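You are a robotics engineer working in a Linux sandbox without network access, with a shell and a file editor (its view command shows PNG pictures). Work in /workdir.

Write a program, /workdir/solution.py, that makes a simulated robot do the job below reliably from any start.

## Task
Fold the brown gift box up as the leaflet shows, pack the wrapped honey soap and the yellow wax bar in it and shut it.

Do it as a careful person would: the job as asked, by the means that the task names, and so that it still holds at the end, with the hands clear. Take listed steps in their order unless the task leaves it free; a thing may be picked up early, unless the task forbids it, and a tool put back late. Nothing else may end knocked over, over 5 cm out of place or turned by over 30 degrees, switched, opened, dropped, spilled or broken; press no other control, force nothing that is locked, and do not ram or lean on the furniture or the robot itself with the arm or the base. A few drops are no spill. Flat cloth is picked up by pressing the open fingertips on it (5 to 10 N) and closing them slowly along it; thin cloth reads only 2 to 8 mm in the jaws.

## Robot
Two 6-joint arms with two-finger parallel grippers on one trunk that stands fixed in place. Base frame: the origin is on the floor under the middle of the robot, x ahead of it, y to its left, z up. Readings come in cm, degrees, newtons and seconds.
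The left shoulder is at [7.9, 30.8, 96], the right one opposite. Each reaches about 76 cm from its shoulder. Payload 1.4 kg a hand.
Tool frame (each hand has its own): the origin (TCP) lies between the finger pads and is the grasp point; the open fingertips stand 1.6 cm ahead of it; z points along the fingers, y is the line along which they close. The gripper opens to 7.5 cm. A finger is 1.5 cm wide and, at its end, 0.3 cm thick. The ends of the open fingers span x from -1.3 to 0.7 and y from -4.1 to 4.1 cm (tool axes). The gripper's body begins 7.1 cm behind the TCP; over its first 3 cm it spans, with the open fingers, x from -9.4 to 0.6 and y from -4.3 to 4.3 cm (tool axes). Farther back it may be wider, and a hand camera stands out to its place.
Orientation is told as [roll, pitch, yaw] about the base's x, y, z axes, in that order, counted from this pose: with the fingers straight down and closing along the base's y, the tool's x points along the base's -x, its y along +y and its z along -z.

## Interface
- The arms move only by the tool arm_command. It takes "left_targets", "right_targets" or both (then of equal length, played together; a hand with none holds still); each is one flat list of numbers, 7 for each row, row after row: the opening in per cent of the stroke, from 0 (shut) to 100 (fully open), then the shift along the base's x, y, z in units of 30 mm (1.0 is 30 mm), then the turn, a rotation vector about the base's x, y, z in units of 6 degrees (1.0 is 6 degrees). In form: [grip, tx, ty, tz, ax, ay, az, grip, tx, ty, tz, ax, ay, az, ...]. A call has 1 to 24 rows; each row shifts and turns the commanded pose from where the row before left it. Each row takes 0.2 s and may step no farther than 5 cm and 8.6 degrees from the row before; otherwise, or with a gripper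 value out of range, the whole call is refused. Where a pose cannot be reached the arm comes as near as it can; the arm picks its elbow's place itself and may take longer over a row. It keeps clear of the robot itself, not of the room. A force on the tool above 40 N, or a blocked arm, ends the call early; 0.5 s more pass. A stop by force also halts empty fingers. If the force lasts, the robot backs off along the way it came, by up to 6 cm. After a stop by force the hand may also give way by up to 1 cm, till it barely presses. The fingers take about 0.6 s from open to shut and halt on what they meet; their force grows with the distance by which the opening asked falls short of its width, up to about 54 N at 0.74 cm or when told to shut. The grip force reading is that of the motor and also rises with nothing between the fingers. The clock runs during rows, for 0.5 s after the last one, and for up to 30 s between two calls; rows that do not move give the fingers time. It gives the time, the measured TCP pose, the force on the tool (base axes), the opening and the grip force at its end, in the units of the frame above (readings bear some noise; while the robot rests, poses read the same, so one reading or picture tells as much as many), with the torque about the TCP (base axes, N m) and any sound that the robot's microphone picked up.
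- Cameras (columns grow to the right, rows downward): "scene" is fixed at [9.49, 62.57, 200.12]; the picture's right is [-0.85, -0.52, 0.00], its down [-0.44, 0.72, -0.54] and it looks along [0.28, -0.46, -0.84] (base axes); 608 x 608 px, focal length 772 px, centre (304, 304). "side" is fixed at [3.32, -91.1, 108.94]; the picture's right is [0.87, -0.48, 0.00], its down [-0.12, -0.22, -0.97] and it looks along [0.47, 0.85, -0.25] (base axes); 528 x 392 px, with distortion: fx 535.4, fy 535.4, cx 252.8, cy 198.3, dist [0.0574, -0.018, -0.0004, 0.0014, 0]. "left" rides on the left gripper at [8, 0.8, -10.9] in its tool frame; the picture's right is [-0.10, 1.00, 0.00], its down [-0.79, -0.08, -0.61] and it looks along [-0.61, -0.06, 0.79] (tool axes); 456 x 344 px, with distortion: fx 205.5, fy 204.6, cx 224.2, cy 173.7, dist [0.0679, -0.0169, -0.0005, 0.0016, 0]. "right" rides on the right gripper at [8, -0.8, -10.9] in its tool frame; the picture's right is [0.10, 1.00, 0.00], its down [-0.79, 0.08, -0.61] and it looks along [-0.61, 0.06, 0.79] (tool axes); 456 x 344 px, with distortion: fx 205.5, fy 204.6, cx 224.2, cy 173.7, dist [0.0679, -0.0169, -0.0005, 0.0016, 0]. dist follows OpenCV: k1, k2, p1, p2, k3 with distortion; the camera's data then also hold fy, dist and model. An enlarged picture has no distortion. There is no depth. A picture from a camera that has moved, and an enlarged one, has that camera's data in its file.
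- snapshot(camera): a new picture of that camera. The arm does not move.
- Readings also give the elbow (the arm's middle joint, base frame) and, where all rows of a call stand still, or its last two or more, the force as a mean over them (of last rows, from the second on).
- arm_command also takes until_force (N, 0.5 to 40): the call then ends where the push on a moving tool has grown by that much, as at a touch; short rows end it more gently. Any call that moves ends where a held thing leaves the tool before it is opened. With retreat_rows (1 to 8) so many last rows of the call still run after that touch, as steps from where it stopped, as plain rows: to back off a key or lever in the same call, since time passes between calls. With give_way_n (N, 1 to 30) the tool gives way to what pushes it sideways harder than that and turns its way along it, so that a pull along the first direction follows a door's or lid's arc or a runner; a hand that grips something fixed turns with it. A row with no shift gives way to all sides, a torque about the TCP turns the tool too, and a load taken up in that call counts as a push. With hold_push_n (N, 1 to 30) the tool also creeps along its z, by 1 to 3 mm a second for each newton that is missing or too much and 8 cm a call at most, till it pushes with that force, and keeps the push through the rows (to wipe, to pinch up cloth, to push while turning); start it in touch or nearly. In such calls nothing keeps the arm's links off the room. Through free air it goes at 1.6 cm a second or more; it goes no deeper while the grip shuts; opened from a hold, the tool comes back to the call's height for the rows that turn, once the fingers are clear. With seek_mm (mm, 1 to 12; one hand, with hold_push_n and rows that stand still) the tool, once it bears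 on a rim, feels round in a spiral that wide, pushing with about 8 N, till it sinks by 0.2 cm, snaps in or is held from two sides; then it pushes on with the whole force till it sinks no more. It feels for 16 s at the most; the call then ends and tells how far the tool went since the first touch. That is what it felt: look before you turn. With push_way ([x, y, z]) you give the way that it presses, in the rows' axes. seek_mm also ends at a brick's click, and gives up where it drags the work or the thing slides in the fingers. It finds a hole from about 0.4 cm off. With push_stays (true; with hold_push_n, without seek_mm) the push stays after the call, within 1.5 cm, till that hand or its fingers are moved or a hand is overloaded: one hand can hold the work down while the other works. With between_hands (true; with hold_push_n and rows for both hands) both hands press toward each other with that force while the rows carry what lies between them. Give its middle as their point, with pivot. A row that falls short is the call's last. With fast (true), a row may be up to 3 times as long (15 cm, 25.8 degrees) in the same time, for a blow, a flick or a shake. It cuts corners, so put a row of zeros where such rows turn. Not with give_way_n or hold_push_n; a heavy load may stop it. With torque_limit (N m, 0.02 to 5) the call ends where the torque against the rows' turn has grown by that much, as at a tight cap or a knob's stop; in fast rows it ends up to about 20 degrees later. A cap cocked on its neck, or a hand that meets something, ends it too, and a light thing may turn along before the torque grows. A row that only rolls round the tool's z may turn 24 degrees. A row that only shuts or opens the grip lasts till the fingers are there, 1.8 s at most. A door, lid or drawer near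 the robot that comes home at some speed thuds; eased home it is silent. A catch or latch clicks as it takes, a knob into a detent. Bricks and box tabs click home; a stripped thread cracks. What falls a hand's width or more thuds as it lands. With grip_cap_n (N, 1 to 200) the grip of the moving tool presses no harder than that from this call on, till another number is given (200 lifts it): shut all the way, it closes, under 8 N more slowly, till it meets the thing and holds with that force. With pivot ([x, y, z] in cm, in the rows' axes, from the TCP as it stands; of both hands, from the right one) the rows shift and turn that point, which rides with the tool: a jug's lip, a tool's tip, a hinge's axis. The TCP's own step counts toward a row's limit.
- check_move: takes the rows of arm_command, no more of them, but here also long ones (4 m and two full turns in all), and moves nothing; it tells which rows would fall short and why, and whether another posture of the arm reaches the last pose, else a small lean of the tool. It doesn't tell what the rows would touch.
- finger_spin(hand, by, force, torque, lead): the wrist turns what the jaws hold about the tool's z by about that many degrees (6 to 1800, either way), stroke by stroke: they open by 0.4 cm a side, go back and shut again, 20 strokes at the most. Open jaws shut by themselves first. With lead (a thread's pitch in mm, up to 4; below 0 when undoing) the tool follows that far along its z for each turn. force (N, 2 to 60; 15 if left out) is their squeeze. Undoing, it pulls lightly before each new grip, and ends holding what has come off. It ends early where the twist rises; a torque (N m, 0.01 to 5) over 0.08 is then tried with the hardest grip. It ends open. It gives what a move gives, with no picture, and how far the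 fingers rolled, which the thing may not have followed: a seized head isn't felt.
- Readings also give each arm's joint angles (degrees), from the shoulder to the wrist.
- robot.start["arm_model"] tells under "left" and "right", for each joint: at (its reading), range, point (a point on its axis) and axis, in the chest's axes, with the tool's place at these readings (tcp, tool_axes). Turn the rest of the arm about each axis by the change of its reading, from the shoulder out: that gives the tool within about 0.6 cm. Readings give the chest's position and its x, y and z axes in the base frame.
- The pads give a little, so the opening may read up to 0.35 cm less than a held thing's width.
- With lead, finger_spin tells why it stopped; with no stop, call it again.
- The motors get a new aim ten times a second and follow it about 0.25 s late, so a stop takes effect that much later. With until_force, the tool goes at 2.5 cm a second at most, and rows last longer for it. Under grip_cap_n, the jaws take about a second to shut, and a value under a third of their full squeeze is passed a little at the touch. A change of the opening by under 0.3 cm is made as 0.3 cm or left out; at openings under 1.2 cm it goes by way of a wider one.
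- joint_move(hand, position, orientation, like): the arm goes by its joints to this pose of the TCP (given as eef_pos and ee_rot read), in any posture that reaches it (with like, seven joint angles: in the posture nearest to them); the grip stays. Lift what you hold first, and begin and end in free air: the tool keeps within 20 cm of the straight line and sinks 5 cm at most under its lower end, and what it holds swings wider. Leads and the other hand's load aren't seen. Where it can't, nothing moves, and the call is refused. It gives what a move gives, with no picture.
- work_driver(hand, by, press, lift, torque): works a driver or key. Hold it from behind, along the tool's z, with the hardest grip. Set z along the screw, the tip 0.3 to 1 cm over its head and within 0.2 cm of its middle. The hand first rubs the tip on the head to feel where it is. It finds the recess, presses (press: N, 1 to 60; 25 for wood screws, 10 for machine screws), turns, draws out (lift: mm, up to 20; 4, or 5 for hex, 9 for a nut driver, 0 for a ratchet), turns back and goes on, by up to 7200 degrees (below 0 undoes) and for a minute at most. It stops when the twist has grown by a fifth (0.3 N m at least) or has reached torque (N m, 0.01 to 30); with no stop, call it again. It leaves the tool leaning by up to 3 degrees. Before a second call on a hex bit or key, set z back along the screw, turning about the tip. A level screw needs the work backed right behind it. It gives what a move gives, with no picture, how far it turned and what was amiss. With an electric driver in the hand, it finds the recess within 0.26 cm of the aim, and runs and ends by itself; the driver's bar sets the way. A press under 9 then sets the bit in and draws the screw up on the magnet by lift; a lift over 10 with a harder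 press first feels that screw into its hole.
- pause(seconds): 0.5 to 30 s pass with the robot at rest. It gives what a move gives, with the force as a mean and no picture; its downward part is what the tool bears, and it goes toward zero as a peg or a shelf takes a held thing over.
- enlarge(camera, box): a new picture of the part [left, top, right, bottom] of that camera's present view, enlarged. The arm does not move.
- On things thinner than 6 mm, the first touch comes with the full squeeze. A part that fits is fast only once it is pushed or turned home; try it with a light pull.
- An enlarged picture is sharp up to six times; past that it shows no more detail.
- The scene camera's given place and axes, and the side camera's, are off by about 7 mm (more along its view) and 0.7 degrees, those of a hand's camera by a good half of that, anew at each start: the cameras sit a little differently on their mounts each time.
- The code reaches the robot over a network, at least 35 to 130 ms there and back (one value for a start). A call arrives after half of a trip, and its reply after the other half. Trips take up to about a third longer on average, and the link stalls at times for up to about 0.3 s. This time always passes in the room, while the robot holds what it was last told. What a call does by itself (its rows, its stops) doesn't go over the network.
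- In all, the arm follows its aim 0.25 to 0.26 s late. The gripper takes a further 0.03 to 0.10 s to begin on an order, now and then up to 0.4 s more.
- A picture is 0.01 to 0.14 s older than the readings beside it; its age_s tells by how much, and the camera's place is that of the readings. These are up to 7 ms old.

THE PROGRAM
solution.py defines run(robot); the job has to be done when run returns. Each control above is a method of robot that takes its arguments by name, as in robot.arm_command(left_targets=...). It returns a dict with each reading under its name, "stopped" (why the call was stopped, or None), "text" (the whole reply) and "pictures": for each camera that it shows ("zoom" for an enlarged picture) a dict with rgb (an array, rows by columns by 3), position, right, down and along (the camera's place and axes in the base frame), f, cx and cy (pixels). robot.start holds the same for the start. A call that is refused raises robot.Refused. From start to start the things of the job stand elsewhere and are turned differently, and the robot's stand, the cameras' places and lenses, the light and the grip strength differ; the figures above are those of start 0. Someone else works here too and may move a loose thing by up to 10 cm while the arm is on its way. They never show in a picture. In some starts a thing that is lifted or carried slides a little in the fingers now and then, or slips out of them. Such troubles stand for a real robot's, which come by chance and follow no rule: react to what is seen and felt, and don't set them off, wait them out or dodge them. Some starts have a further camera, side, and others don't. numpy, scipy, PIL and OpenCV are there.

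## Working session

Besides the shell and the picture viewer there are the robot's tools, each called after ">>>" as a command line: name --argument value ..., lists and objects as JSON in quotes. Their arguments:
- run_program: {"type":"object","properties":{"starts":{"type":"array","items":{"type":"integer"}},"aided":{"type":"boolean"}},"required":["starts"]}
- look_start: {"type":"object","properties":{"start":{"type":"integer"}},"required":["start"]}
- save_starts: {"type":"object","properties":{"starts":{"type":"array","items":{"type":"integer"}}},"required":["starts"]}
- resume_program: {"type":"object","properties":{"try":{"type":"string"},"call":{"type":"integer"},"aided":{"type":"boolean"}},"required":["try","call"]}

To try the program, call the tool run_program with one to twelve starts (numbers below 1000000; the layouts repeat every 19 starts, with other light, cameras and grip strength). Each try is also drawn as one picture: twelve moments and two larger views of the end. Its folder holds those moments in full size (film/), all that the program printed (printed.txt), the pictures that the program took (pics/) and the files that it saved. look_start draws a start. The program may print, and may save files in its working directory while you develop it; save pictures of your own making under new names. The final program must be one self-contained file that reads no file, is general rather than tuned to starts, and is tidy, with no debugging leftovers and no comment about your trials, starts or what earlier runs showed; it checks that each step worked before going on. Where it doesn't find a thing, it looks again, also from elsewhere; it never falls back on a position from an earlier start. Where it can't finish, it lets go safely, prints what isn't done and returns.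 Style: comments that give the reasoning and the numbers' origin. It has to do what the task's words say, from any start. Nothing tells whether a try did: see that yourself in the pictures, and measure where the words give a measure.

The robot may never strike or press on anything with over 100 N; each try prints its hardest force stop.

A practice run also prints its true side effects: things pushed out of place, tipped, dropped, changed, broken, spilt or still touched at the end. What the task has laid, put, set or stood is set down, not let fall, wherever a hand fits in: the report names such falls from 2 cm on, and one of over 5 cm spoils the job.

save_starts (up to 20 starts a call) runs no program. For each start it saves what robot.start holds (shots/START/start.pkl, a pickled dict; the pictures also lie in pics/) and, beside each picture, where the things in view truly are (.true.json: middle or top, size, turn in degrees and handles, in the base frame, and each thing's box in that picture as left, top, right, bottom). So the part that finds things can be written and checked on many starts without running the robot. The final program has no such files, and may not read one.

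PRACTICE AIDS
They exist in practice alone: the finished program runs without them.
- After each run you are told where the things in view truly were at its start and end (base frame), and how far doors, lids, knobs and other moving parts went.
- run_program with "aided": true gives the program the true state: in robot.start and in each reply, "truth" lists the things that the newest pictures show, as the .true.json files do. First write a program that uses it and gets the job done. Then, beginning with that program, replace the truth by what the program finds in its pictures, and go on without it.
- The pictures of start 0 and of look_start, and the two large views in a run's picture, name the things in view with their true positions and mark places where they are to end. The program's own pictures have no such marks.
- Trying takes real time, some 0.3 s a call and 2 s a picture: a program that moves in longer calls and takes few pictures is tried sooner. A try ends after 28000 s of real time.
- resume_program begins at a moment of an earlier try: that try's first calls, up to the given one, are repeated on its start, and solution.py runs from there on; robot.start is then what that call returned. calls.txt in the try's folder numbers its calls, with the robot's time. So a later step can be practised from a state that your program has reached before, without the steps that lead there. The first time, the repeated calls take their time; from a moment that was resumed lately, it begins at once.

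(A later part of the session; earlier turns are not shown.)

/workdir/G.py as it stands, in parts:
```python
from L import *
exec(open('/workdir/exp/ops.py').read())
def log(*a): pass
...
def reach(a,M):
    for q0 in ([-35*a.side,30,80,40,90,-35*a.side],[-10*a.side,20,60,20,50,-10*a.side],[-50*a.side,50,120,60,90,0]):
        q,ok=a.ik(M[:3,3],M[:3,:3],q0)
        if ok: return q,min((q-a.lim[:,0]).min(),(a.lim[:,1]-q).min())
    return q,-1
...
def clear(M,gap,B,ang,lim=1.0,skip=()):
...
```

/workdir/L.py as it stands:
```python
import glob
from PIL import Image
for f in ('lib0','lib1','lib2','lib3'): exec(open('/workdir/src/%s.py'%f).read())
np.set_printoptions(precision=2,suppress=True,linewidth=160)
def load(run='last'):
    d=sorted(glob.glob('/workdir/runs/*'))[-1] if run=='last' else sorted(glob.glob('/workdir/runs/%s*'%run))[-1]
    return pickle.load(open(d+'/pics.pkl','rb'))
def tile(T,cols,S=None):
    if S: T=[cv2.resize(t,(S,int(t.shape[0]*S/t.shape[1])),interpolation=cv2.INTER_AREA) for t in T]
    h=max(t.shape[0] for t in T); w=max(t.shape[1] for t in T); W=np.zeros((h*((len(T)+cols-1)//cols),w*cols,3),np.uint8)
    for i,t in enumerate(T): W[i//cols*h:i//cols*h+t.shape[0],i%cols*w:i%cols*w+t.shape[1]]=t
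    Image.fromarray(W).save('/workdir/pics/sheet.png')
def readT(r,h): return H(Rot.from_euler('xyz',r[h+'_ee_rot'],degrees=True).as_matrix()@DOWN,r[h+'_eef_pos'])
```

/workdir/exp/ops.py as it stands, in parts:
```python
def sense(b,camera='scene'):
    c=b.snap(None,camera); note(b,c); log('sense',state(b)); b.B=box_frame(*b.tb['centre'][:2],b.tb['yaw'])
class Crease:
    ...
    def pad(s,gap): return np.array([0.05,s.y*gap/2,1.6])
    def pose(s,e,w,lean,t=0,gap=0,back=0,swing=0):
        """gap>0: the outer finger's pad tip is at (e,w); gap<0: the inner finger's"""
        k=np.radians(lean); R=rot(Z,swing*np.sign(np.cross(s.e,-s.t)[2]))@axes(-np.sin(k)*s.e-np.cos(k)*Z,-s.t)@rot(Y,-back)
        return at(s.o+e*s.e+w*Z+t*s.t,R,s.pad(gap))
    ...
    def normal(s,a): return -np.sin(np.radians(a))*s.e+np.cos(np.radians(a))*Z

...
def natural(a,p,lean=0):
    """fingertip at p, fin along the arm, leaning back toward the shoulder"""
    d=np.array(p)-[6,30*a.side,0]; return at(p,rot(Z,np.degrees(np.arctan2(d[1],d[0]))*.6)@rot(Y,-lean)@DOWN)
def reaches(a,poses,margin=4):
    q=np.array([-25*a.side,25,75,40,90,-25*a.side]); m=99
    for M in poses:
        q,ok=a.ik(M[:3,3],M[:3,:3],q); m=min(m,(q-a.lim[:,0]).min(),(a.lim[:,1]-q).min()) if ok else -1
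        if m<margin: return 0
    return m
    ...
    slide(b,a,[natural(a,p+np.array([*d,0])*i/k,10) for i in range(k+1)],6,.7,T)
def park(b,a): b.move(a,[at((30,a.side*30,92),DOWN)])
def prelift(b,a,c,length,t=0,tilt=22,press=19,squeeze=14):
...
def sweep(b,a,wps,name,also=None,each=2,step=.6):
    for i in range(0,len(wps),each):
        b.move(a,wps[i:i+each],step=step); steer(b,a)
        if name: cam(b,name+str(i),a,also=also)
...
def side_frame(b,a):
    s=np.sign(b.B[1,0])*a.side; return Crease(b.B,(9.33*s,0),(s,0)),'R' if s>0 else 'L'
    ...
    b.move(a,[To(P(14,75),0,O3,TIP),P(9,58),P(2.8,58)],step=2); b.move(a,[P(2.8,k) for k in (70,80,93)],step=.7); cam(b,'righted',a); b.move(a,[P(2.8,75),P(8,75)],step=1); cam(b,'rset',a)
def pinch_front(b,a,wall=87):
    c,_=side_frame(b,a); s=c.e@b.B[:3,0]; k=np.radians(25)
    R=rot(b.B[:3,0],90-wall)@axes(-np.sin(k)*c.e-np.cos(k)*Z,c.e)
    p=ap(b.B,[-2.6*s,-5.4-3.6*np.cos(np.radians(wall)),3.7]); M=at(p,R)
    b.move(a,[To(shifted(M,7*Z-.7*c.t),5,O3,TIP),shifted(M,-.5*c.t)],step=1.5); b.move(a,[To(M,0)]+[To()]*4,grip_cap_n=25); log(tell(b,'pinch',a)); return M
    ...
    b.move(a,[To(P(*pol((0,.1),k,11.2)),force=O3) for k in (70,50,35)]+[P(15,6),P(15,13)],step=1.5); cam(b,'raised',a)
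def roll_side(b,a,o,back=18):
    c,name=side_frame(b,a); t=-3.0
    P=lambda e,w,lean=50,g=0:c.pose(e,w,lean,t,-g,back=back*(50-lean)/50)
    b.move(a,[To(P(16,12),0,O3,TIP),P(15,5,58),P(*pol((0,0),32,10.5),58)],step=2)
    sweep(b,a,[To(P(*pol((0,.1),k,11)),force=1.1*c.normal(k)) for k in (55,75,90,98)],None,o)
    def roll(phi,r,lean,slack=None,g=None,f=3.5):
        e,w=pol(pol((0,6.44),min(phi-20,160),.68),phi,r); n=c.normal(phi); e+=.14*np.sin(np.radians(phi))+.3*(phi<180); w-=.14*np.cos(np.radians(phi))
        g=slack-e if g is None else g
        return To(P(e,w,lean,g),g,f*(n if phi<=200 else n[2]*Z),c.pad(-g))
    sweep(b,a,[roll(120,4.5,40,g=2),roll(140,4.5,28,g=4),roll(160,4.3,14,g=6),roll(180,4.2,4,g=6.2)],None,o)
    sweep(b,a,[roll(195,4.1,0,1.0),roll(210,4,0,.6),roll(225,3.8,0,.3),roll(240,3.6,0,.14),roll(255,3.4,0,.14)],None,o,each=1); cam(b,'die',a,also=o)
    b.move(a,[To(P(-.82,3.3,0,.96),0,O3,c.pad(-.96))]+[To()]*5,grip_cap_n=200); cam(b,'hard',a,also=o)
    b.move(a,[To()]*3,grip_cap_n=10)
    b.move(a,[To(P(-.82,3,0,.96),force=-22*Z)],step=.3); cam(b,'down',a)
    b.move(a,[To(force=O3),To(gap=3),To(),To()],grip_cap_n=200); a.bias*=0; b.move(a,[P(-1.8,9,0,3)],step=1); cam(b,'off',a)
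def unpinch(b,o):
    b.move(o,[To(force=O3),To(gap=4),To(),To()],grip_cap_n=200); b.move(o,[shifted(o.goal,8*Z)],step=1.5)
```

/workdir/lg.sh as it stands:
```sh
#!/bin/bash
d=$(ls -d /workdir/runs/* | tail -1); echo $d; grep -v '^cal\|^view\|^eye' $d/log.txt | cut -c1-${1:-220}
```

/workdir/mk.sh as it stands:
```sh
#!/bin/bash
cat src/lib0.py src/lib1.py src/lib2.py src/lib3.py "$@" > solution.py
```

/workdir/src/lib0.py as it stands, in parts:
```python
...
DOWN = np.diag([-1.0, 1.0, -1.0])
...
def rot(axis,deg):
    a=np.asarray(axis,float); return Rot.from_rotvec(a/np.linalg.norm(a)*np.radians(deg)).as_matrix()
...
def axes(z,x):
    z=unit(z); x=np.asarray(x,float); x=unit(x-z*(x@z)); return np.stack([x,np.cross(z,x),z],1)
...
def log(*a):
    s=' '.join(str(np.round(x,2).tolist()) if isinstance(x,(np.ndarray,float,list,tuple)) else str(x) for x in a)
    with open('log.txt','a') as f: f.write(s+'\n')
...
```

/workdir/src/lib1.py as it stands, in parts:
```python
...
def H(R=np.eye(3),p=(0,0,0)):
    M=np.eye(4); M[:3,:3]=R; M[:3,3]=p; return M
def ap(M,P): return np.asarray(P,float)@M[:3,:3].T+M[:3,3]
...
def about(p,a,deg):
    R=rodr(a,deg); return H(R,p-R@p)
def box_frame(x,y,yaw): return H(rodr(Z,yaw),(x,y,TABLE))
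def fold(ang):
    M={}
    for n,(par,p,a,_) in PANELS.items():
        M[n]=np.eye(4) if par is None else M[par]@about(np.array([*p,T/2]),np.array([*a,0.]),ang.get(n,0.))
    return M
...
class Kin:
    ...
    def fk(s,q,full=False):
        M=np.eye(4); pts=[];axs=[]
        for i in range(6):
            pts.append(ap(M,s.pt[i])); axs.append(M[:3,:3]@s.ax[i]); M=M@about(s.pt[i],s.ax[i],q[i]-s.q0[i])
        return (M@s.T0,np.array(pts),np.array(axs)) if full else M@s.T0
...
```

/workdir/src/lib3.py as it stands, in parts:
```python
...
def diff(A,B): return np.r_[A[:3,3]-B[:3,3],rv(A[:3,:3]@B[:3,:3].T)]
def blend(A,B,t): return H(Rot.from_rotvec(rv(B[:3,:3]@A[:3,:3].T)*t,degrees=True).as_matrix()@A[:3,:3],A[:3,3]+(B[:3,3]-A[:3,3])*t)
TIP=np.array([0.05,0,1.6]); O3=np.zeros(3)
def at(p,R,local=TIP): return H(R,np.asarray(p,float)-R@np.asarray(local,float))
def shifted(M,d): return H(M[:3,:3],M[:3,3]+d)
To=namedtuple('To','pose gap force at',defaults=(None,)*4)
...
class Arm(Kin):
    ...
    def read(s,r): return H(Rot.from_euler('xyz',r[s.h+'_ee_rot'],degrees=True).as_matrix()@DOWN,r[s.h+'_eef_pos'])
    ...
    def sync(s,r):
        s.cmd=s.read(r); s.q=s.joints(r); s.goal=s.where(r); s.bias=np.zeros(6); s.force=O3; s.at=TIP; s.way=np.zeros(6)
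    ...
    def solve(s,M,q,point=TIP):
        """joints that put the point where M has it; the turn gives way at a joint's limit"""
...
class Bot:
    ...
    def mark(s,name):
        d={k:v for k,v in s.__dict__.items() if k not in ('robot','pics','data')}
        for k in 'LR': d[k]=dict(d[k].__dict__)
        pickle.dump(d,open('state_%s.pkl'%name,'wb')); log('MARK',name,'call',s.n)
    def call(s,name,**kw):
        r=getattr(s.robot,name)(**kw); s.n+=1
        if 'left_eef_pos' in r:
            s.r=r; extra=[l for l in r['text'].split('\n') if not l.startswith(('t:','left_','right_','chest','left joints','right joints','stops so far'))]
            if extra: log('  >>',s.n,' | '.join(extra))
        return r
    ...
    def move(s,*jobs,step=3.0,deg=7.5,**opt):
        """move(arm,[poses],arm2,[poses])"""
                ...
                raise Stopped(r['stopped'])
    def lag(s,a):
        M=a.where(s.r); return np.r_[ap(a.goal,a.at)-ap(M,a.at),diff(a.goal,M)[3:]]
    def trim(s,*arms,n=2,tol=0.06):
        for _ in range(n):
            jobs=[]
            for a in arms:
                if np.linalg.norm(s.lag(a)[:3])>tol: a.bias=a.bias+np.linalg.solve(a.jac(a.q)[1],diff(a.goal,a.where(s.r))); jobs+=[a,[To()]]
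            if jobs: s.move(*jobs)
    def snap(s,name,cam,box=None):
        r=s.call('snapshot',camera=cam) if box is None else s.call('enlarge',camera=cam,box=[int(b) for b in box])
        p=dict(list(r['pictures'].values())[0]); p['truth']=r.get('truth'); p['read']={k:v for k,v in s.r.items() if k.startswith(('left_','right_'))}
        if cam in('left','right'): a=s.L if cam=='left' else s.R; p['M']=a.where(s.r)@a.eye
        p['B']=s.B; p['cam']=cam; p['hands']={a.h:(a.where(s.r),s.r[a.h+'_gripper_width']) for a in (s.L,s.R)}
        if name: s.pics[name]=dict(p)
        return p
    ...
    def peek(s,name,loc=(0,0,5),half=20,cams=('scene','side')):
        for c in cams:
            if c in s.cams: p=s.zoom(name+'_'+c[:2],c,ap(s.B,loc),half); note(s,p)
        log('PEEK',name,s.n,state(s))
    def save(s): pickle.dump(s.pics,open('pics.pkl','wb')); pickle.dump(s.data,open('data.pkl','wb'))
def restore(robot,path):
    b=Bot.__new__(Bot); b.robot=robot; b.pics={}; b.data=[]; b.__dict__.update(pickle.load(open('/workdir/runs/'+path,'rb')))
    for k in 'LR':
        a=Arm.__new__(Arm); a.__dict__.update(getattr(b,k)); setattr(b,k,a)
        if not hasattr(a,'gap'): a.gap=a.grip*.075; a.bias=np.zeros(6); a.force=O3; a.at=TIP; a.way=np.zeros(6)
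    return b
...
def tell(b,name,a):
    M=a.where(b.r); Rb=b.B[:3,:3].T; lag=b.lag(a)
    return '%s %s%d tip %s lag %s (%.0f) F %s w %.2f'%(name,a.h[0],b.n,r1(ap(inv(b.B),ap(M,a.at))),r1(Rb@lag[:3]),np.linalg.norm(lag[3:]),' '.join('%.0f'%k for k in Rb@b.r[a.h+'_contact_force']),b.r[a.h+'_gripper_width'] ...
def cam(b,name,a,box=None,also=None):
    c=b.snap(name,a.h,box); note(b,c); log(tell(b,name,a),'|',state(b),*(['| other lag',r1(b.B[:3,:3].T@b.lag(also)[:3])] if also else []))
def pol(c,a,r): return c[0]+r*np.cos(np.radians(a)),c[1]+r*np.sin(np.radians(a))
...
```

View /workdir/pics/sheet.png

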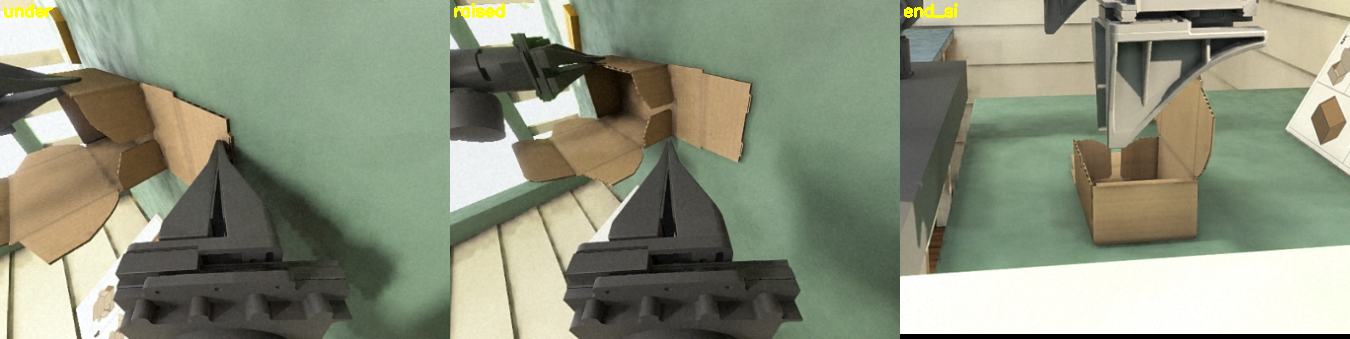

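```bash
cd /workdir; python3 - <<'E'
s=open('src/lib3.py').read()
s=s.replace("    def lag(s,a):","""    def grip(s,a,gap,cap=200):
        a.gap=gap
        for _ in range(3):
            w=s.r[a.h+'_gripper_width']; r=s.call('arm_command',**{a.h+'_targets':[float(np.clip(gap/.075,0,100)),0,0,0,0,0,0]},grip_cap_n=cap)
            if r['stopped']:
                for k in (s.L,s.R): k.sync(r)
            if abs(r[a.h+'_gripper_width']-w)<.1 or abs(r[a.h+'_gripper_width']-gap)<.15: break
        return r[a.h+'_gripper_width']
    def lag(s,a):""")
open('src/lib3.py','w').write(s)
s=open('exp/ops.py').read()
i=s.index('def pinch_front'); j=s.index('def roll_side')
s=s[:i]+'''def pinch_front(b,a,wall=87,e=-4.4):
    c,_=side_frame(b,a); s=c.e@b.B[:3,0]; k=np.radians(25)
    R=rot(b.B[:3,0],90-wall)@axes(-np.sin(k)*c.e-np.cos(k)*Z,c.e)
    p=ap(b.B,[-e*s,-5.4-3.6*np.cos(np.radians(wall)),3.7]); M=at(p,R)
    b.move(a,[To(shifted(M,7*Z-.7*c.t),4,O3,TIP),shifted(M,-.4*c.t)],step=1.5); b.trim(a,n=1); b.move(a,[To(M,2)]); b.grip(a,0); log(tell(b,'pinch',a)); return M
def raise_side(b,a,o):
    c,name=side_frame(b,a); t=-3.2; M=pinch_front(b,o)
    b.move(o,[about(ap(b.B,[0,5.5,0]),b.B[:3,0],-12)@M],step=.5,deg=3)
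    P=lambda e,w:c.pose(e,w,50,t)
    b.move(a,[To(P(16,5),0,O3,TIP),P(15.5,.8)],step=1.5); b.move(a,[P(11.3,.8)],step=.8); cam(b,'under',a)
    b.move(o,[M,To(force=-12*Z)],step=.5,deg=3); sense(b,a.h); c,name=side_frame(b,a)
    sweep(b,a,[To(P(*pol((0,.1),k,11.2)),force=1.3*c.normal(k)) for k in (15,35,55,75,90)],None); a.bias*=0
    b.move(a,[To(P(*pol((0,.1),k,11.2)),force=O3) for k in (70,50,35)]+[P(15,6),P(15,13)],step=1.5); cam(b,'raised',a)
'''+s[j:]
s=s.replace("b.move(o,[To(force=O3),To(gap=4),To(),To()],grip_cap_n=200);","b.move(o,[To(force=O3)]); b.grip(o,4); o.bias*=0;")
s=s.replace("""b.move(a,[To(P(-.82,3.3,0,.96),0,O3,c.pad(-.96))]+[To()]*5,grip_cap_n=200); cam(b,'hard',a,also=o)
    b.move(a,[To()]*3,grip_cap_n=10)""","""b.move(a,[To(P(-.82,3.3,0,.96),0,O3,c.pad(-.96))]); b.grip(a,0); cam(b,'hard',a,also=o)
    b.grip(a,0,10)""").replace("b.move(a,[To(force=O3),To(gap=3),To(),To()],grip_cap_n=200); a.bias*=0;","b.move(a,[To(force=O3)]); b.grip(a,3); a.bias*=0;")
s+='''def pack(b,a,name,size,u,lean=30):
    c=b.snap(None,'scene'); it=[t for t in c['truth'] if t['name']==name]
    if not it: b.move(a,[natural(a,(32,a.side*25,92),10)]); it=[t for t in b.snap(None,a.h)['truth'] if t['name']==name]
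    it=it[0]; best=None
    tip=np.array([0,0,.75]); G=at(tip,rot(Y,-lean)@DOWN); goal=b.B@H(rot(Z,90),(u,.3,T))
    for flip in (0,180):
        A=box_frame(*it['centre'][:2],it['yaw']+flip); m=reaches(a,[shifted(A@G,8*Z),A@G])
        if m and (best is None or m>best[0]): best=m,A
    A=best[1]@G; log('pick',name,best[0])
    b.move(a,[To(shifted(A,9*Z),7.5,O3,TIP),shifted(A,2*Z)]); b.trim(a); b.move(a,[A],step=1); b.trim(a,n=1); w=b.grip(a,0,15); log(tell(b,'picked',a))
    D=goal@G; b.move(a,[shifted(A,9*Z),shifted(D,9*Z)],step=2); b.trim(a); cam(b,'over',a)
    b.move(a,[shifted(D,1*Z)],step=1); b.trim(a,n=1); b.move(a,[D],step=.4); b.grip(a,w+1.2); cam(b,'put',a); a.bias*=0
    b.move(a,[shifted(D,9*Z)],step=1.5)
'''
open('exp/ops.py','w').write(s)
E
cat > exp/e33.py <<'E'
def run(robot):
    b=restore(robot,'055_start15/state_side1.pkl')
    try:
        raise_side(b,b.L,b.R); sense(b,'left'); roll_side(b,b.L,b.R); park(b,b.L); unpinch(b,b.R); park(b,b.R); sense(b); b.mark('tray')
        pack(b,b.R,'yellow wax bar',(8.6,3.6,1.7),3.4); park(b,b.R); pack(b,b.L,'wrapped honey soap',(7.8,5.1,2.1),-3); park(b,b.L); sense(b); b.peek('end'); b.mark('packed')
    finally: b.save()
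E
./mk.sh exp/ops.py exp/e33.py
```

```text
(no output)
```

>>> resume_program --try "055_start15" --call 260 --aided true

```text
start 15: the program ran to its end; ended at 656 s after 84 calls; force stops 0; side effects: none; picture: runs/056_start15/film.png
truly, at the start (base frame, cm): brown gift box middle [33.4, -0.6, 74.1], turned -14.0 degrees; wrapped honey soap middle [45.7, 46.3, 75.0], turned 114.0 degrees; brown gift box inside top [33.5, -0.2, 74.3], turned -14.0 degrees; yellow wax bar middle [31.9, -22.1, 74.8], turned -24.0 degrees; brown gift box front wall middle [31.4, -8.9, 74.1], turned to 0.0 degrees (shut 90.0, open 0.0); brown gift box right front ear middle [42.5, -11.4, 74.1], turned to -0.0 degrees (shut 90.0, open 0.0); brown gift box left front ear middle [20.3, -6.1, 74.1], turned to -0.0 degrees (shut 90.0, open 0.0); brown gift box tuck flap middle [39.2, 23.7, 74.1], turned to -0.0 degrees (shut 90.0, open 0.0); brown gift box left lid wing middle [27.1, 18.3, 74.1], turned to 0.0 degrees (shut 90.0, open 0.0); brown gift box lid middle [37.3, 15.9, 74.1], turned to -0.0 degrees (shut 90.0, open 0.0); brown gift box right outer wall middle [45.5, -3.5, 74.1], turned to -0.0 degrees (shut 90.0, open 0.0); brown gift box left outer wall middle [21.2, 2.3, 74.1], turned to -0.0 degrees (shut 90.0, open 0.0); brown gift box back wall middle [35.4, 7.7, 74.1], turned to -0.0 degrees (shut 90.0, open 0.0); brown gift box left back ear middle [24.3, 10.2, 74.1], turned to 0.0 degrees (shut 90.0, open 0.0); brown gift box right wall top middle [48.9, -4.3, 74.1], turned to 0.0 degrees (shut 90.0, open 0.0); brown gift box right lid wing middle [47.6, 13.4, 74.1], turned to 0.0 degrees (shut 90.0, open 0.0)
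truly, at the end (base frame, cm): brown gift box middle [39.5, 10.8, 74.1], turned -89.0 degrees; wrapped honey soap middle [46.0, 42.7, 75.0], turned 110.0 degrees; brown gift box inside top [39.9, 10.8, 74.3], turned -89.0 degrees; yellow wax bar middle [28.2, -22.7, 74.8], turned -35.0 degrees; brown gift box left wall top middle [39.4, 24.0, 79.4], turned to 54.5 degrees (shut 90.0, open 0.0); brown gift box left inner wall middle [39.4, 20.9, 80.5], turned to 60.4 degrees (shut 90.0, open 0.0); brown gift box left lid wing middle [45.2, 21.4, 85.7], turned to 0.2 degrees (shut 90.0, open 0.0); brown gift box left front ear middle [36.3, 20.0, 77.3], turned to 84.6 degrees (shut 90.0, open 0.0); brown gift box left outer wall middle [39.4, 22.1, 76.6], turned to 50.8 degrees (shut 90.0, open 0.0); brown gift box left back ear middle [42.5, 20.0, 77.2], turned to 84.9 degrees (shut 90.0, open 0.0); brown gift box tuck flap middle [44.9, 10.9, 93.6], turned to 15.2 degrees (shut 90.0, open 0.0); brown gift box front wall middle [34.0, 10.7, 77.3], turned to 87.7 degrees (shut 90.0, open 0.0); brown gift box lid middle [45.4, 10.9, 85.7], turned to -0.5 degrees (shut 90.0, open 0.0); brown gift box back wall middle [45.0, 10.9, 77.3], turned to 88.1 degrees (shut 90.0, open 0.0); brown gift box right lid wing middle [45.5, 0.4, 85.7], turned to -1.0 degrees (shut 90.0, open 0.0); brown gift box right wall top middle [39.6, 1.8, 80.5], turned to 80.9 degrees (shut 90.0, open 0.0)
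truly, parts that move: brown gift box front wall turns from 90 (shut) to 0 (open) degrees: 0 at the start, 0 to 90.2 on the way, 87.7 at the end; brown gift box right front ear turns from 90 (shut) to 0 (open) degrees: -0 at the start, -0 to 90 on the way, 89.5 at the end; brown gift box left front ear turns from 90 (shut) to 0 (open) degrees: -0 at the start, -0 to 90 on the way, 84.6 at the end; brown gift box tuck flap turns from 90 (shut) to 0 (open) degrees: -0 at the start, -0 to 16.6 on the way, 15.2 at the end; brown gift box left lid wing turns from 90 (shut) to 0 (open) degrees: 0 at the start, 0 to 0.3 on the way, 0.2 at the end; brown gift box lid turns from 90 (shut) to 0 (open) degrees: -0 at the start, -1.5 to 1.3 on the way, -0.5 at the end; brown gift box right outer wall turns from 90 (shut) to 0 (open) degrees: -0 at the start, -0 to 90.4 on the way, 89.6 at the end; brown gift box left outer wall turns from 90 (shut) to 0 (open) degrees: -0 at the start, -0 to 90.4 on the way, 50.8 at the end
```

```bash
cd /workdir; ./lg.sh
```

```text
/workdir/runs/056_start15
pinch r265 tip 4.3 -5.7 3.7 lag 0.1 0.1 0.0 (0) F 1 -1 -0 w 0.23
under l269 tip -21.6 -3.1 0.4 lag 0.9 -0.1 0.4 (0) F -3 1 -1 w 0.00 | front=90 | box 0.4 0.3 0.0 tilt 10
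sense innerL=2 outerL=4 topL=2 | box 0.5 0.3 0.0 tilt 2
raised l276 tip -24.6 -3.6 12.7 lag 0.3 0.4 0.3 (1) F -1 1 -1 w 0.00 | fearL=82 front=88 topL=10 | box 0.0 0.0 0.0
sense  | box 0.0 0.0 0.0
die l288 tip -7.5 -2.8 3.8 lag -0.1 -0.2 -0.4 (1) F -0 -0 5 w 1.91 | bearL=90 fearL=90 innerL=61 outerL=90 topL=99 | box 0.0 -0.1 0.0 | other lag -0.4 0.1 0.2
hard l291 tip -8.1 -2.9 3.8 lag -0.4 -0.1 -0.5 (2) F -3 -3 7 w 1.25 | innerL=98 topL=73 | box 0.0 -0.1 0.0 | other lag -0.4 0.1 0.2
down l294 tip -8.4 -3.4 2.0 lag -0.1 0.4 1.0 (2) F 1 2 17 w 1.42 | innerL=101 outerL=89 topL=72 | box 0.0 -0.1 0.0
off l298 tip -8.8 -3.4 8.8 lag 0.2 0.4 0.2 (1) F -2 -4 -1 w 3.04 | innerL=102 topL=72 | box 0.0 -0.1 0.0
sense  | box -0.2 -0.3 0.0
MARK tray call 304
pick yellow wax bar 20.43
  >> 306 right hand out of reach, approached as far as the arm can: row 9 (row 9: the arm would meet the robot's body; short by 1.1 cm and 0.0 degrees)
  >> 307 right hand out of reach, approached as far as the arm can: row 1 (row 1: the arm would meet the robot's body; short by 3.1 cm and 0.0 degrees)
  >> 308 right hand out of reach, approached as far as the arm can: row 1 (row 1: the arm would meet the robot's body; short by 2.9 cm and 0.0 degrees)
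  >> 309 right hand out of reach, approached as far as the arm can: row 1 (row 1: the arm would meet the robot's body; short by 0.8 cm and 0.0 degrees)
  >> 310 right hand out of reach, approached as far as the arm can: row 1 (row 1: the arm would meet the robot's body; short by 4.2 cm and 0.0 degrees)
picked r311 tip 24.6 -9.4 5.9 lag -0.0 0.1 -5.2 (0) F 0 0 0 w 0.00
over r315 tip 2.7 1.1 12.0 lag 0.7 -0.8 -1.9 (1) F -5 3 -1 w 0.00 | innerR=98 topR=81 tuck=15 wingR=-1 | box -10.0 3.2 -4.0
put r320 tip 4.9 -1.0 1.3 lag -1.5 1.3 -0.3 (0) F -0 0 1 w 1.19 |  | box -10.0 3.2 -4.0
  >> 322 right hand out of reach, approached as far as the arm can: row 9 (row 9: joint 4 at its end (1 is at the shoulder); short by 1.5 cm and 2.0 degrees)
pick wrapped honey soap 21.84
picked l329 tip -44.1 9.1 2.4 lag -0.3 -0.9 -1.7 (4) F 2 -7 14 w 0.00
over l334 tip -2.8 0.4 10.1 lag -0.2 -0.1 -0.1 (0) F -2 -1 -1 w 0.00 |  | box -10.0 3.2 -4.0
put l339 tip -3.0 0.6 1.2 lag -0.0 -0.3 -0.2 (1) F 0 0 2 w 1.19 |  | box -8.9 2.1 1.0
sense bearL=85 fearL=85 innerL=60 outerL=51 topL=54 | box -8.9 2.0 1.0
PEEK end 344  | box 0.0 0.0 0.0
MARK packed call 344
```

```bash
cd /workdir; python3 - <<'E'
s=open('src/lib3.py').read()
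s=s.replace("    def lag(s,a):","""    def free(s,a,poses):
        rows=[]; C,q=a.cmd,a.q
        for M in poses:
            q,miss,turn=a.solve(M,q)
            if miss>.1 or turn>1: return False
            d=diff(a.fk(q),C); C=a.fk(q); rows+=[a.gap/.075,*map(float,d[:3]/3),*map(float,d[3:]/6)]
        r=s.robot.check_move(**{a.h+'_targets':rows}); s.n+=1; log('check',list(r.keys()),r['text'][:300]); return 'short' not in r['text']
    def lag(s,a):""")
open('src/lib3.py','w').write(s)
s=open('exp/ops.py').read()
i=s.index("    sweep(b,a,[roll(195"); j=s.index('def unpinch')
s=s[:i]+'''    sweep(b,a,[roll(195,4.1,0,1.0),roll(210,4,0,.6),roll(225,3.9,0,.3),roll(240,3.9,0,.14),roll(252,4,0,.14)],None,o,each=1); cam(b,'die',a,also=o)
    b.move(a,[To(P(-.82,2.6,0,.96),1.6,O3,c.pad(-.96))])
    for i in range(4):
        w=b.grip(a,0); cam(b,'hard%d'%i,a,also=o)
        if w<1.02: break
        b.grip(a,w+.6)
    b.grip(a,0,10)
    b.move(a,[To(force=-22*Z)]); cam(b,'down',a)
    b.move(a,[To(force=O3)]); b.grip(a,3); a.bias*=0; b.move(a,[P(-1.8,9,0,3)],step=1); cam(b,'off',a)
'''+s[j:]
i=s.index('def pack')
s=s[:i]+'''def pack(b,a,name,size,u,lean=30):
    def find(camera):
        it=[t for t in b.snap(None,camera)['truth'] if t['name']==name]; return it and it[0]
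    it=find('scene')
    if not it: b.move(a,[natural(a,(32,a.side*25,92),10)]); it=find(a.h)
    goal=b.B@H(rot(Z,90),(u,.3,T)); A=None
    for lean in (30,24,36):
      G=at([0,0,.75],rot(Y,-lean)@DOWN)
      for flip in (0,180):
        C=box_frame(*it['centre'][:2],it['yaw']+flip)@G
        if A is None and b.free(a,[blend(a.goal,shifted(C,8*Z),.5),shifted(C,8*Z),C]): A=C; keep=flip,G
    flip,G=keep; log('pick',name,flip)
    b.move(a,[To(shifted(A,8*Z),7.5,O3,TIP)]); it=find(a.h); A=box_frame(*it['centre'][:2],it['yaw']+flip)@G
    b.move(a,[shifted(A,3*Z)]); b.trim(a); b.move(a,[A],step=1); b.trim(a,n=1); w=b.grip(a,0,15); log(tell(b,'picked',a))
    D=goal@G; via=shifted(D,9*Z+b.B[:3,:3]@[np.sign(u)*18,-3,0]); b.move(a,[shifted(A,9*Z),via,shifted(D,9*Z-3*b.B[:3,1]),shifted(D,7.5*Z)],step=2); b.trim(a); cam(b,'over',a)
    b.move(a,[shifted(D,1*Z)],step=1); b.trim(a,n=1); b.move(a,[D],step=.4); b.grip(a,w+1.2); cam(b,'put',a); a.bias*=0
    b.move(a,[shifted(D,7*Z),shifted(D,9*Z-3*b.B[:3,1]),via],step=1.5)
'''
s=s.replace("def park(b,a): b.move(a,[at((30,a.side*30,92),DOWN)])","def park(b,a): b.move(a,[natural(a,(33,a.side*30,92),10)])")
open('exp/ops.py','w').write(s)
E
./mk.sh exp/ops.py exp/e33.py
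```

```text
(no output)
```

>>> resume_program --try "055_start15" --call 260 --aided true

```text
start 15: the program crashed; ended at 600 s after 51 calls; force stops 0; side effects: none; picture: runs/057_start15/film.png
truly, at the start (base frame, cm): brown gift box middle [33.4, -0.6, 74.1], turned -14.0 degrees; wrapped honey soap middle [45.7, 46.3, 75.0], turned 114.0 degrees; brown gift box inside top [33.5, -0.2, 74.3], turned -14.0 degrees; yellow wax bar middle [31.9, -22.1, 74.8], turned -24.0 degrees; brown gift box front wall middle [31.4, -8.9, 74.1], turned to 0.0 degrees (shut 90.0, open 0.0); brown gift box right front ear middle [42.5, -11.4, 74.1], turned to -0.0 degrees (shut 90.0, open 0.0); brown gift box left front ear middle [20.3, -6.1, 74.1], turned to -0.0 degrees (shut 90.0, open 0.0); brown gift box tuck flap middle [39.2, 23.7, 74.1], turned to -0.0 degrees (shut 90.0, open 0.0); brown gift box left lid wing middle [27.1, 18.3, 74.1], turned to 0.0 degrees (shut 90.0, open 0.0); brown gift box lid middle [37.3, 15.9, 74.1], turned to -0.0 degrees (shut 90.0, open 0.0); brown gift box right outer wall middle [45.5, -3.5, 74.1], turned to -0.0 degrees (shut 90.0, open 0.0); brown gift box left outer wall middle [21.2, 2.3, 74.1], turned to -0.0 degrees (shut 90.0, open 0.0); brown gift box back wall middle [35.4, 7.7, 74.1], turned to -0.0 degrees (shut 90.0, open 0.0); brown gift box left back ear middle [24.3, 10.2, 74.1], turned to 0.0 degrees (shut 90.0, open 0.0); brown gift box right wall top middle [48.9, -4.3, 74.1], turned to 0.0 degrees (shut 90.0, open 0.0); brown gift box right lid wing middle [47.6, 13.4, 74.1], turned to 0.0 degrees (shut 90.0, open 0.0)
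truly, at the end (base frame, cm): brown gift box middle [37.6, 1.8, 74.1], turned -89.0 degrees; wrapped honey soap middle [45.7, 46.3, 75.0], turned 114.0 degrees; brown gift box inside top [38.0, 1.8, 74.3], turned -89.0 degrees; yellow wax bar middle [28.2, -22.7, 74.8], turned -35.0 degrees; brown gift box left lid wing middle [43.1, 12.4, 85.7], turned to 0.3 degrees (shut 90.0, open 0.0); brown gift box left wall top middle [37.5, 10.8, 80.5], turned to 82.6 degrees (shut 90.0, open 0.0); brown gift box right lid wing middle [43.3, -8.7, 85.7], turned to 1.3 degrees (shut 90.0, open 0.0); brown gift box left front ear middle [34.4, 10.8, 77.2], turned to 89.5 degrees (shut 90.0, open 0.0); brown gift box left outer wall middle [37.5, 11.1, 77.3], turned to 89.6 degrees (shut 90.0, open 0.0); brown gift box left inner wall middle [37.5, 10.4, 77.4], turned to 96.7 degrees (shut 90.0, open 0.0); brown gift box right wall top middle [37.7, -7.2, 80.5], turned to 82.6 degrees (shut 90.0, open 0.0); brown gift box left back ear middle [40.5, 10.8, 77.2], turned to 89.5 degrees (shut 90.0, open 0.0); brown gift box right outer wall middle [37.7, -7.6, 77.3], turned to 89.6 degrees (shut 90.0, open 0.0); brown gift box right inner wall middle [37.7, -6.9, 77.4], turned to 96.7 degrees (shut 90.0, open 0.0); brown gift box tuck flap middle [42.8, 1.8, 93.6], turned to 14.8 degrees (shut 90.0, open 0.0); brown gift box lid middle [43.2, 1.8, 85.7], turned to -1.1 degrees (shut 90.0, open 0.0)
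truly, parts that move: brown gift box front wall turns from 90 (shut) to 0 (open) degrees: 0 at the start, 0 to 90 on the way, 88.9 at the end; brown gift box right front ear turns from 90 (shut) to 0 (open) degrees: -0 at the start, -0 to 89.5 on the way, 89.5 at the end; brown gift box left front ear turns from 90 (shut) to 0 (open) degrees: -0 at the start, -0 to 90 on the way, 89.5 at the end; brown gift box tuck flap turns from 90 (shut) to 0 (open) degrees: -0 at the start, -0 to 16.6 on the way, 14.8 at the end; brown gift box left lid wing turns from 90 (shut) to 0 (open) degrees: 0 at the start, 0 to 0.3 on the way, 0.3 at the end; brown gift box lid turns from 90 (shut) to 0 (open) degrees: -0 at the start, -1.4 to 0.7 on the way, -1.1 at the end; brown gift box right outer wall turns from 90 (shut) to 0 (open) degrees: -0 at the start, -0 to 89.6 on the way, 89.6 at the end; brown gift box left outer wall turns from 90 (shut) to 0 (open) degrees: -0 at the start, -0 to 90.4 on the way, 89.6 at the end
Traceback (most recent call last):
  File "solution.py", line 531, in run
    pack(b,b.R,'yellow wax bar',(8.6,3.6,1.7),3.4); park(b,b.R); pack(b,b.L,'wrapped honey soap',(7.8,5.1,2.1),-3); park(b,b.L); sense(b); b.peek('end'); b.mark('packed')
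    ~~~~^^^^^^^^^^^^^^^^^^^^^^^^^^^^^^^^^^^^^^^^^^
  File "solution.py", line 520, in pack
    if A is None and b.free(a,[blend(a.goal,shifted(C,8*Z),.5),shifted(C,8*Z),C]): A=C; keep=flip,G
                     ~~~~~~^^^^^^^^^^^^^^^^^^^^^^^^^^^^^^^^^^^^^^^^^^^^^^^^^^^^^^
  File "solution.py", line 276, in free
    r=s.robot.check_move(**{a.h+'_targets':rows}); s.n+=1; log('check',list(r.keys()),r['text'][:300]); return 'short' not in r['text']
                                                           ~~~^^^^^^^^^^^^^^^^^^^^^^^^^^^^^^^^^^^^^^^^
  File "solution.py", line 13, in log
    s=' '.join(str(np.round(x,2).tolist()) if isinstance(x,(np.ndarray,float,list,tuple)) else str(x) for x in a)
  File "solution.py", line 13, in <genexpr>
    s=' '.join(str(np.round(x,2).tolist()) if isinstance(x,(np.ndarray,float,list,tuple)) else str(x) for x in a)
                   ~~~~~~~~^^^^^
numpy._core._exceptions._UFuncNoLoopError: ufunc 'multiply' did not contain a loop with signature matching types (dtype('<U27'), dtype('float64')) -> None
```

```bash
cd /workdir; ./lg.sh 400
```

```text
/workdir/runs/057_start15
pinch r265 tip 4.4 -5.6 3.7 lag -0.0 0.1 0.0 (0) F 0 -2 0 w 0.23
under l269 tip -21.5 -3.1 0.4 lag 0.9 -0.1 0.4 (0) F -3 1 -4 w 0.00 | front=90 outerL=1 | box 0.5 0.4 0.0 tilt 10
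sense innerL=2 outerL=3 topL=2 | box 0.6 0.3 0.0 tilt 2
raised l276 tip -24.6 -3.5 12.7 lag 0.3 0.3 0.3 (1) F -1 1 -0 w 0.00 | fearL=82 front=88 topL=9 | box 0.0 0.0 0.0
sense  | box 0.0 0.0 0.0
die l288 tip -7.3 -2.8 3.4 lag 0.0 -0.2 -0.5 (1) F -0 -1 8 w 2.05 | bearL=90 fearL=90 innerL=60 outerL=90 topL=99 | box 0.0 0.0 0.0 | other lag -0.6 0.0 0.2
hard0 l292 tip -8.1 -2.9 3.4 lag -0.4 -0.1 -0.8 (2) F -4 -3 14 w 1.32 | innerL=98 topL=73 | box 0.0 0.0 0.0 | other lag -0.6 0.0 0.2
hard1 l296 tip -8.4 -2.9 2.3 lag -0.1 -0.1 0.3 (1) F -0 -2 3 w 0.86 | innerL=110 topL=70 | box 0.0 0.0 0.0 | other lag -0.6 0.0 0.1
  >> 298 heard: click, click
down l299 tip -8.7 -3.3 1.2 lag 0.2 0.3 1.4 (2) F 2 1 18 w 0.96 | innerL=98 topL=83 | box 0.0 0.0 0.0
off l303 tip -8.8 -3.4 8.7 lag 0.3 0.4 0.3 (1) F 1 -0 -1 w 3.04 | front=89 innerL=97 | box 0.0 0.0 0.0 tilt 1
sense tuck=15 | box -0.2 -0.2 1.0
MARK tray call 309
```

```bash
cd /workdir; sed -i "s/log('check',list(r.keys()),r\['text'\]\[:300\])/log('check',str(list(r.keys())),r['text'][:300])/" src/lib3.py
cat >> exp/ops.py <<'E'
def lid_frame(b,lid=None,back=None):
    """origin on the lid's crease; x along u, y up the lid, z out of its inner face"""
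    ang={**b.ang,**({} if lid is None else {'lid':lid})}; return b.B@fold(ang)['lid']@H(p=(0,11.69,T/2))
def wing_pose(b,a,om,lean=65,r=3.9,s=4.7,lid=None):
    c,_=side_frame(b,a); Lf=lid_frame(b,lid); sg=np.sign(c.e@Lf[:3,0]); k=np.radians(om)
    n=ap(H(Lf[:3,:3]),[-sg*np.sin(k),0,np.cos(k)]); p=ap(Lf,[sg*(8.17+r*np.cos(k)),s,r*np.sin(k)])-.4*n
    sw=np.interp(om,[0,60,130],[0,10,25]); e=np.cos(np.radians(sw))*c.e-np.sin(np.radians(sw))*c.t; L=np.radians(lean)
    return at(p,axes(-np.sin(L)*e-np.cos(L)*Z,e)),n
def tuck_pose(b,a,tau,lid=0,L=50,u=5.6,rho=4.0):
    c,_=side_frame(b,a); Lf=lid_frame(b,lid); sg=np.sign(c.e@Lf[:3,0]); k=np.radians(tau); L=np.radians(L)
    d=Lf[:3,:3]@[0,np.cos(k),np.sin(k)]; return at(ap(Lf,[sg*u,10.47,0])+rho*d,axes(-np.sin(L)*c.e-np.cos(L)*d,c.e))
def shut_pose(b,a,lid,tau,lean,side,u=2.5,rho=3.2):
    c,_=side_frame(b,a); Lf=lid_frame(b,lid); sg=np.sign(c.e@Lf[:3,0]); k=np.radians(tau)
    d=Lf[:3,:3]@[0,np.cos(k),np.sin(k)]; n=Lf[:3,:3]@[0,-np.sin(k),np.cos(k)]; s=np.radians(side)
    R=rot(b.B[:3,0],lean)@axes(-np.sin(s)*c.e-np.cos(s)*Z,c.e)
    return at(ap(Lf,[sg*u,10.47,0])+rho*d-.4*n,R),n,d
E
cat > a6.py <<'E'
from G import *
class Bb: pass
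b=Bb(); 
base=dict(front=88,back=87.5,lid=0,tuck=15,**{k+s:v for s in 'LR' for k,v in dict(fear=90,bear=90,outer=90,top=83,inner=97).items()})
for cx in (38,42):
  b.B=box_frame(cx,0,-90); b.ang=dict(base); print('cx',cx)
  for om in (0,45,90,130,168):
    M,n=wing_pose(b,AL,om); q,m=reach(AL,M); print(' wing',om,q.round(),round(m),clear(M,0,b.B,{**base,'wingL':om},.7))
  for L,u,rho in ((50,5.6,4),(70,5.6,4)):
   for tau,lid in ((15,0),(60,-4),(90,-8),(118,-8)):
    M=tuck_pose(b,AL,tau,lid,L,u,rho); q,m=reach(AL,M); print(' tuck',L,tau,q.round(),round(m),clear(M,.28,b.B,{**base,'wingL':93,'wingR':93,'tuck':tau,'lid':lid},.7,('tuck',)))
  for lid,tau,lean in ((0,68,25),(10,105,35),(35,110,40),(62,110,40),(68,104,40)):
    M,n,d=shut_pose(b,AL,lid,tau,lean,25); q,m=reach(AL,M); print(' shut',lid,tau,q.round(),round(m),clear(M,0,b.B,{**base,'wingL':90,'wingR':90,'tuck':tau,'lid':lid},.7))
print(AL.lim)
E
python3 a6.py
```

```text
cx 38
 wing 0 [  5.  33. 105.  32.  25. -79.] 23 ['wingL/finger -0.1', 'wingL/tip -0.1']
 wing 45 [  7.  22. 125.   5.  29. -58.] 27 ['wingL/finger 0.1', 'wingL/tip -0.1']
 wing 90 [ 14.  16. 138. -21.  39. -36.] 37 ['wingL/finger 0.5', 'wingL/tip -0.1']
 wing 130 [ 21.  16. 141. -34.  51. -22.] 34 ['wingL/finger 0.6', 'wingL/tip -0.0']
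 wing 168 [ 22.  20. 136. -33.  52. -22.] 39 ['tuck/finger -0.0', 'wingL/finger 0.2', 'wingL/tip -0.1']
 tuck 50 15 [ 21.  13. 104.  30.  48. -62.] 46 []
 tuck 50 60 [ 30.  -1. 147. -32.  66. -71.] 28 []
 tuck 50 90 [ 33.  25. 159. -87.  72. -84.] 1 []
 tuck 50 118 [  28.   67.  175.  -88.   64. -106.] -1 ['wingL/finger -0.1']
 tuck 70 15 [ 14.  14. 116.   8.  27. -58.] 25 []
 tuck 70 60 [ 18.  10. 147. -46.  36. -72.] 28 []
 tuck 70 90 [ 19.  30. 154. -88.  39. -85.] 0 []
 tuck 70 118 [ 19.  55. 166. -88.  38. -99.] -1 ['wingL/finger -0.1']
 shut 0 68 [ 41.  13. 106.  27.  86. -54.] 61 ['tuck/finger 0.4', 'tuck/tip -0.1']
 shut 10 105 [ 46.   8. 123.   7.  95. -53.] 52 ['tuck/tip -0.1']
 shut 35 110 [ 53.   7. 136.  -8. 102. -51.] 39 ['tuck/tip -0.1']
 shut 62 110 [ 56.  13. 143. -19. 105. -49.] 32 ['tuck/finger 0.6', 'tuck/tip -0.1']
 shut 68 104 [ 57.  14. 144. -22. 105. -48.] 31 ['tuck/finger 0.6', 'tuck/tip -0.1']
cx 42
 wing 0 [  4.  40.  92.  38.  25. -80.] 23 ['wingL/finger -0.1', 'wingL/tip -0.1']
 wing 45 [  6.  28. 114.  10.  28. -59.] 26 ['wingL/finger 0.1', 'wingL/tip -0.1']
 wing 90 [ 12.  22. 128. -16.  37. -38.] 35 ['wingL/finger 0.5', 'wingL/tip -0.1']
 wing 130 [ 18.  22. 132. -30.  49. -24.] 43 ['wingL/finger 0.6', 'wingL/tip -0.0']
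 wing 168 [ 20.  26. 126. -28.  50. -23.] 48 ['tuck/finger -0.0', 'wingL/finger 0.2', 'wingL/tip -0.1']
 tuck 50 15 [ 19.  21.  93.  34.  47. -64.] 45 []
 tuck 50 60 [ 26.   7. 139. -30.  62. -73.] 36 []
 tuck 50 90 [ 28.  27. 151. -81.  68. -85.] 7 []
 tuck 50 118 [ 28.  56. 175. -88.  67. -98.] -1 ['wingL/finger -0.1']
 tuck 70 15 [ 13.  22. 104.  14.  26. -60.] 24 []
 tuck 70 60 [ 16.  16. 138. -42.  34. -73.] 32 []
 tuck 70 90 [ 17.  32. 145. -81.  36. -85.] 7 []
 tuck 70 118 [ 16.  56. 146. -88.  36. -98.] -1 ['wingL/finger -0.1']
 shut 0 68 [ 37.  19.  97.  29.  84. -57.] 59 ['tuck/finger 0.4', 'tuck/tip -0.1']
 shut 10 105 [ 42.  14. 116.   8.  92. -57.] 59 ['tuck/tip -0.1']
 shut 35 110 [ 47.  12. 130.  -7.  98. -55.] 45 ['tuck/tip -0.1']
 shut 62 110 [ 50.  17. 137. -19. 100. -53.] 38 ['tuck/finger 0.6', 'tuck/tip -0.1']
 shut 68 104 [ 51.  18. 138. -22. 101. -53.] 37 ['tuck/finger 0.6', 'tuck/tip -0.1']
[[-148.  173.]
 [ -88.  118.]
 [   2.  175.]
 [ -88.   88.]
 [   2.  178.]
 [-118.  118.]]
```

```bash
cd /workdir; cat > a7.py <<'E'
from G import *
class Bb: pass
b=Bb(); 
base=dict(front=88,back=87.5,lid=0,tuck=15,**{k+s:v for s in 'LR' for k,v in dict(fear=90,bear=90,outer=90,top=83,inner=97).items()})
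def tp(tau,lid,L,flip,u=5.6,rho=4):
    Lf=lid_frame(b,lid); k=np.radians(tau); L=np.radians(L); e=-Lf[:3,0]
    d=Lf[:3,:3]@[0,np.cos(k),np.sin(k)]; z=-np.sin(L)*e-np.cos(L)*d; x=np.cos(L)*e-np.sin(L)*d
    return at(ap(Lf,[-u*np.sin(L),10.47,0])+rho*d,axes(z,flip*x))
b.ang=dict(base)
for cx,cy,yaw in ((38,0,-90),(42,0,-90),(38,-4,-110),(38,-4,-135),(34,-4,-180)):
  b.B=box_frame(cx,cy,yaw)
  for L in (0,30,60,90,110):
    for flip in (1,-1):
      ms=[round(reach(AL,tp(t,-4,L,flip))[1]) for t in (15,40,70,90,105,120)]
      if min(ms[:4])>0: print(cx,cy,yaw,'L',L,'flip',flip,ms)
E
python3 a7.py
```

```text
38 0 -90 L 30 flip 1 [36, 60, 31, 2, -1, -1]
38 0 -90 L 60 flip -1 [8, 12, 19, 1, -1, -1]
42 0 -90 L 30 flip 1 [30, 57, 37, 6, -1, -1]
42 0 -90 L 30 flip -1 [7, 8, 16, 2, -1, -1]
42 0 -90 L 60 flip -1 [10, 13, 20, 8, -1, -1]
42 0 -90 L 90 flip 1 [6, 7, 8, 3, -1, -1]
38 -4 -110 L 30 flip 1 [18, 45, 37, 5, -1, -1]
38 -4 -110 L 30 flip -1 [21, 21, 24, 7, -1, -1]
38 -4 -110 L 60 flip 1 [29, 30, 32, 7, -1, -1]
38 -4 -110 L 60 flip -1 [28, 27, 26, 19, -1, -1]
```

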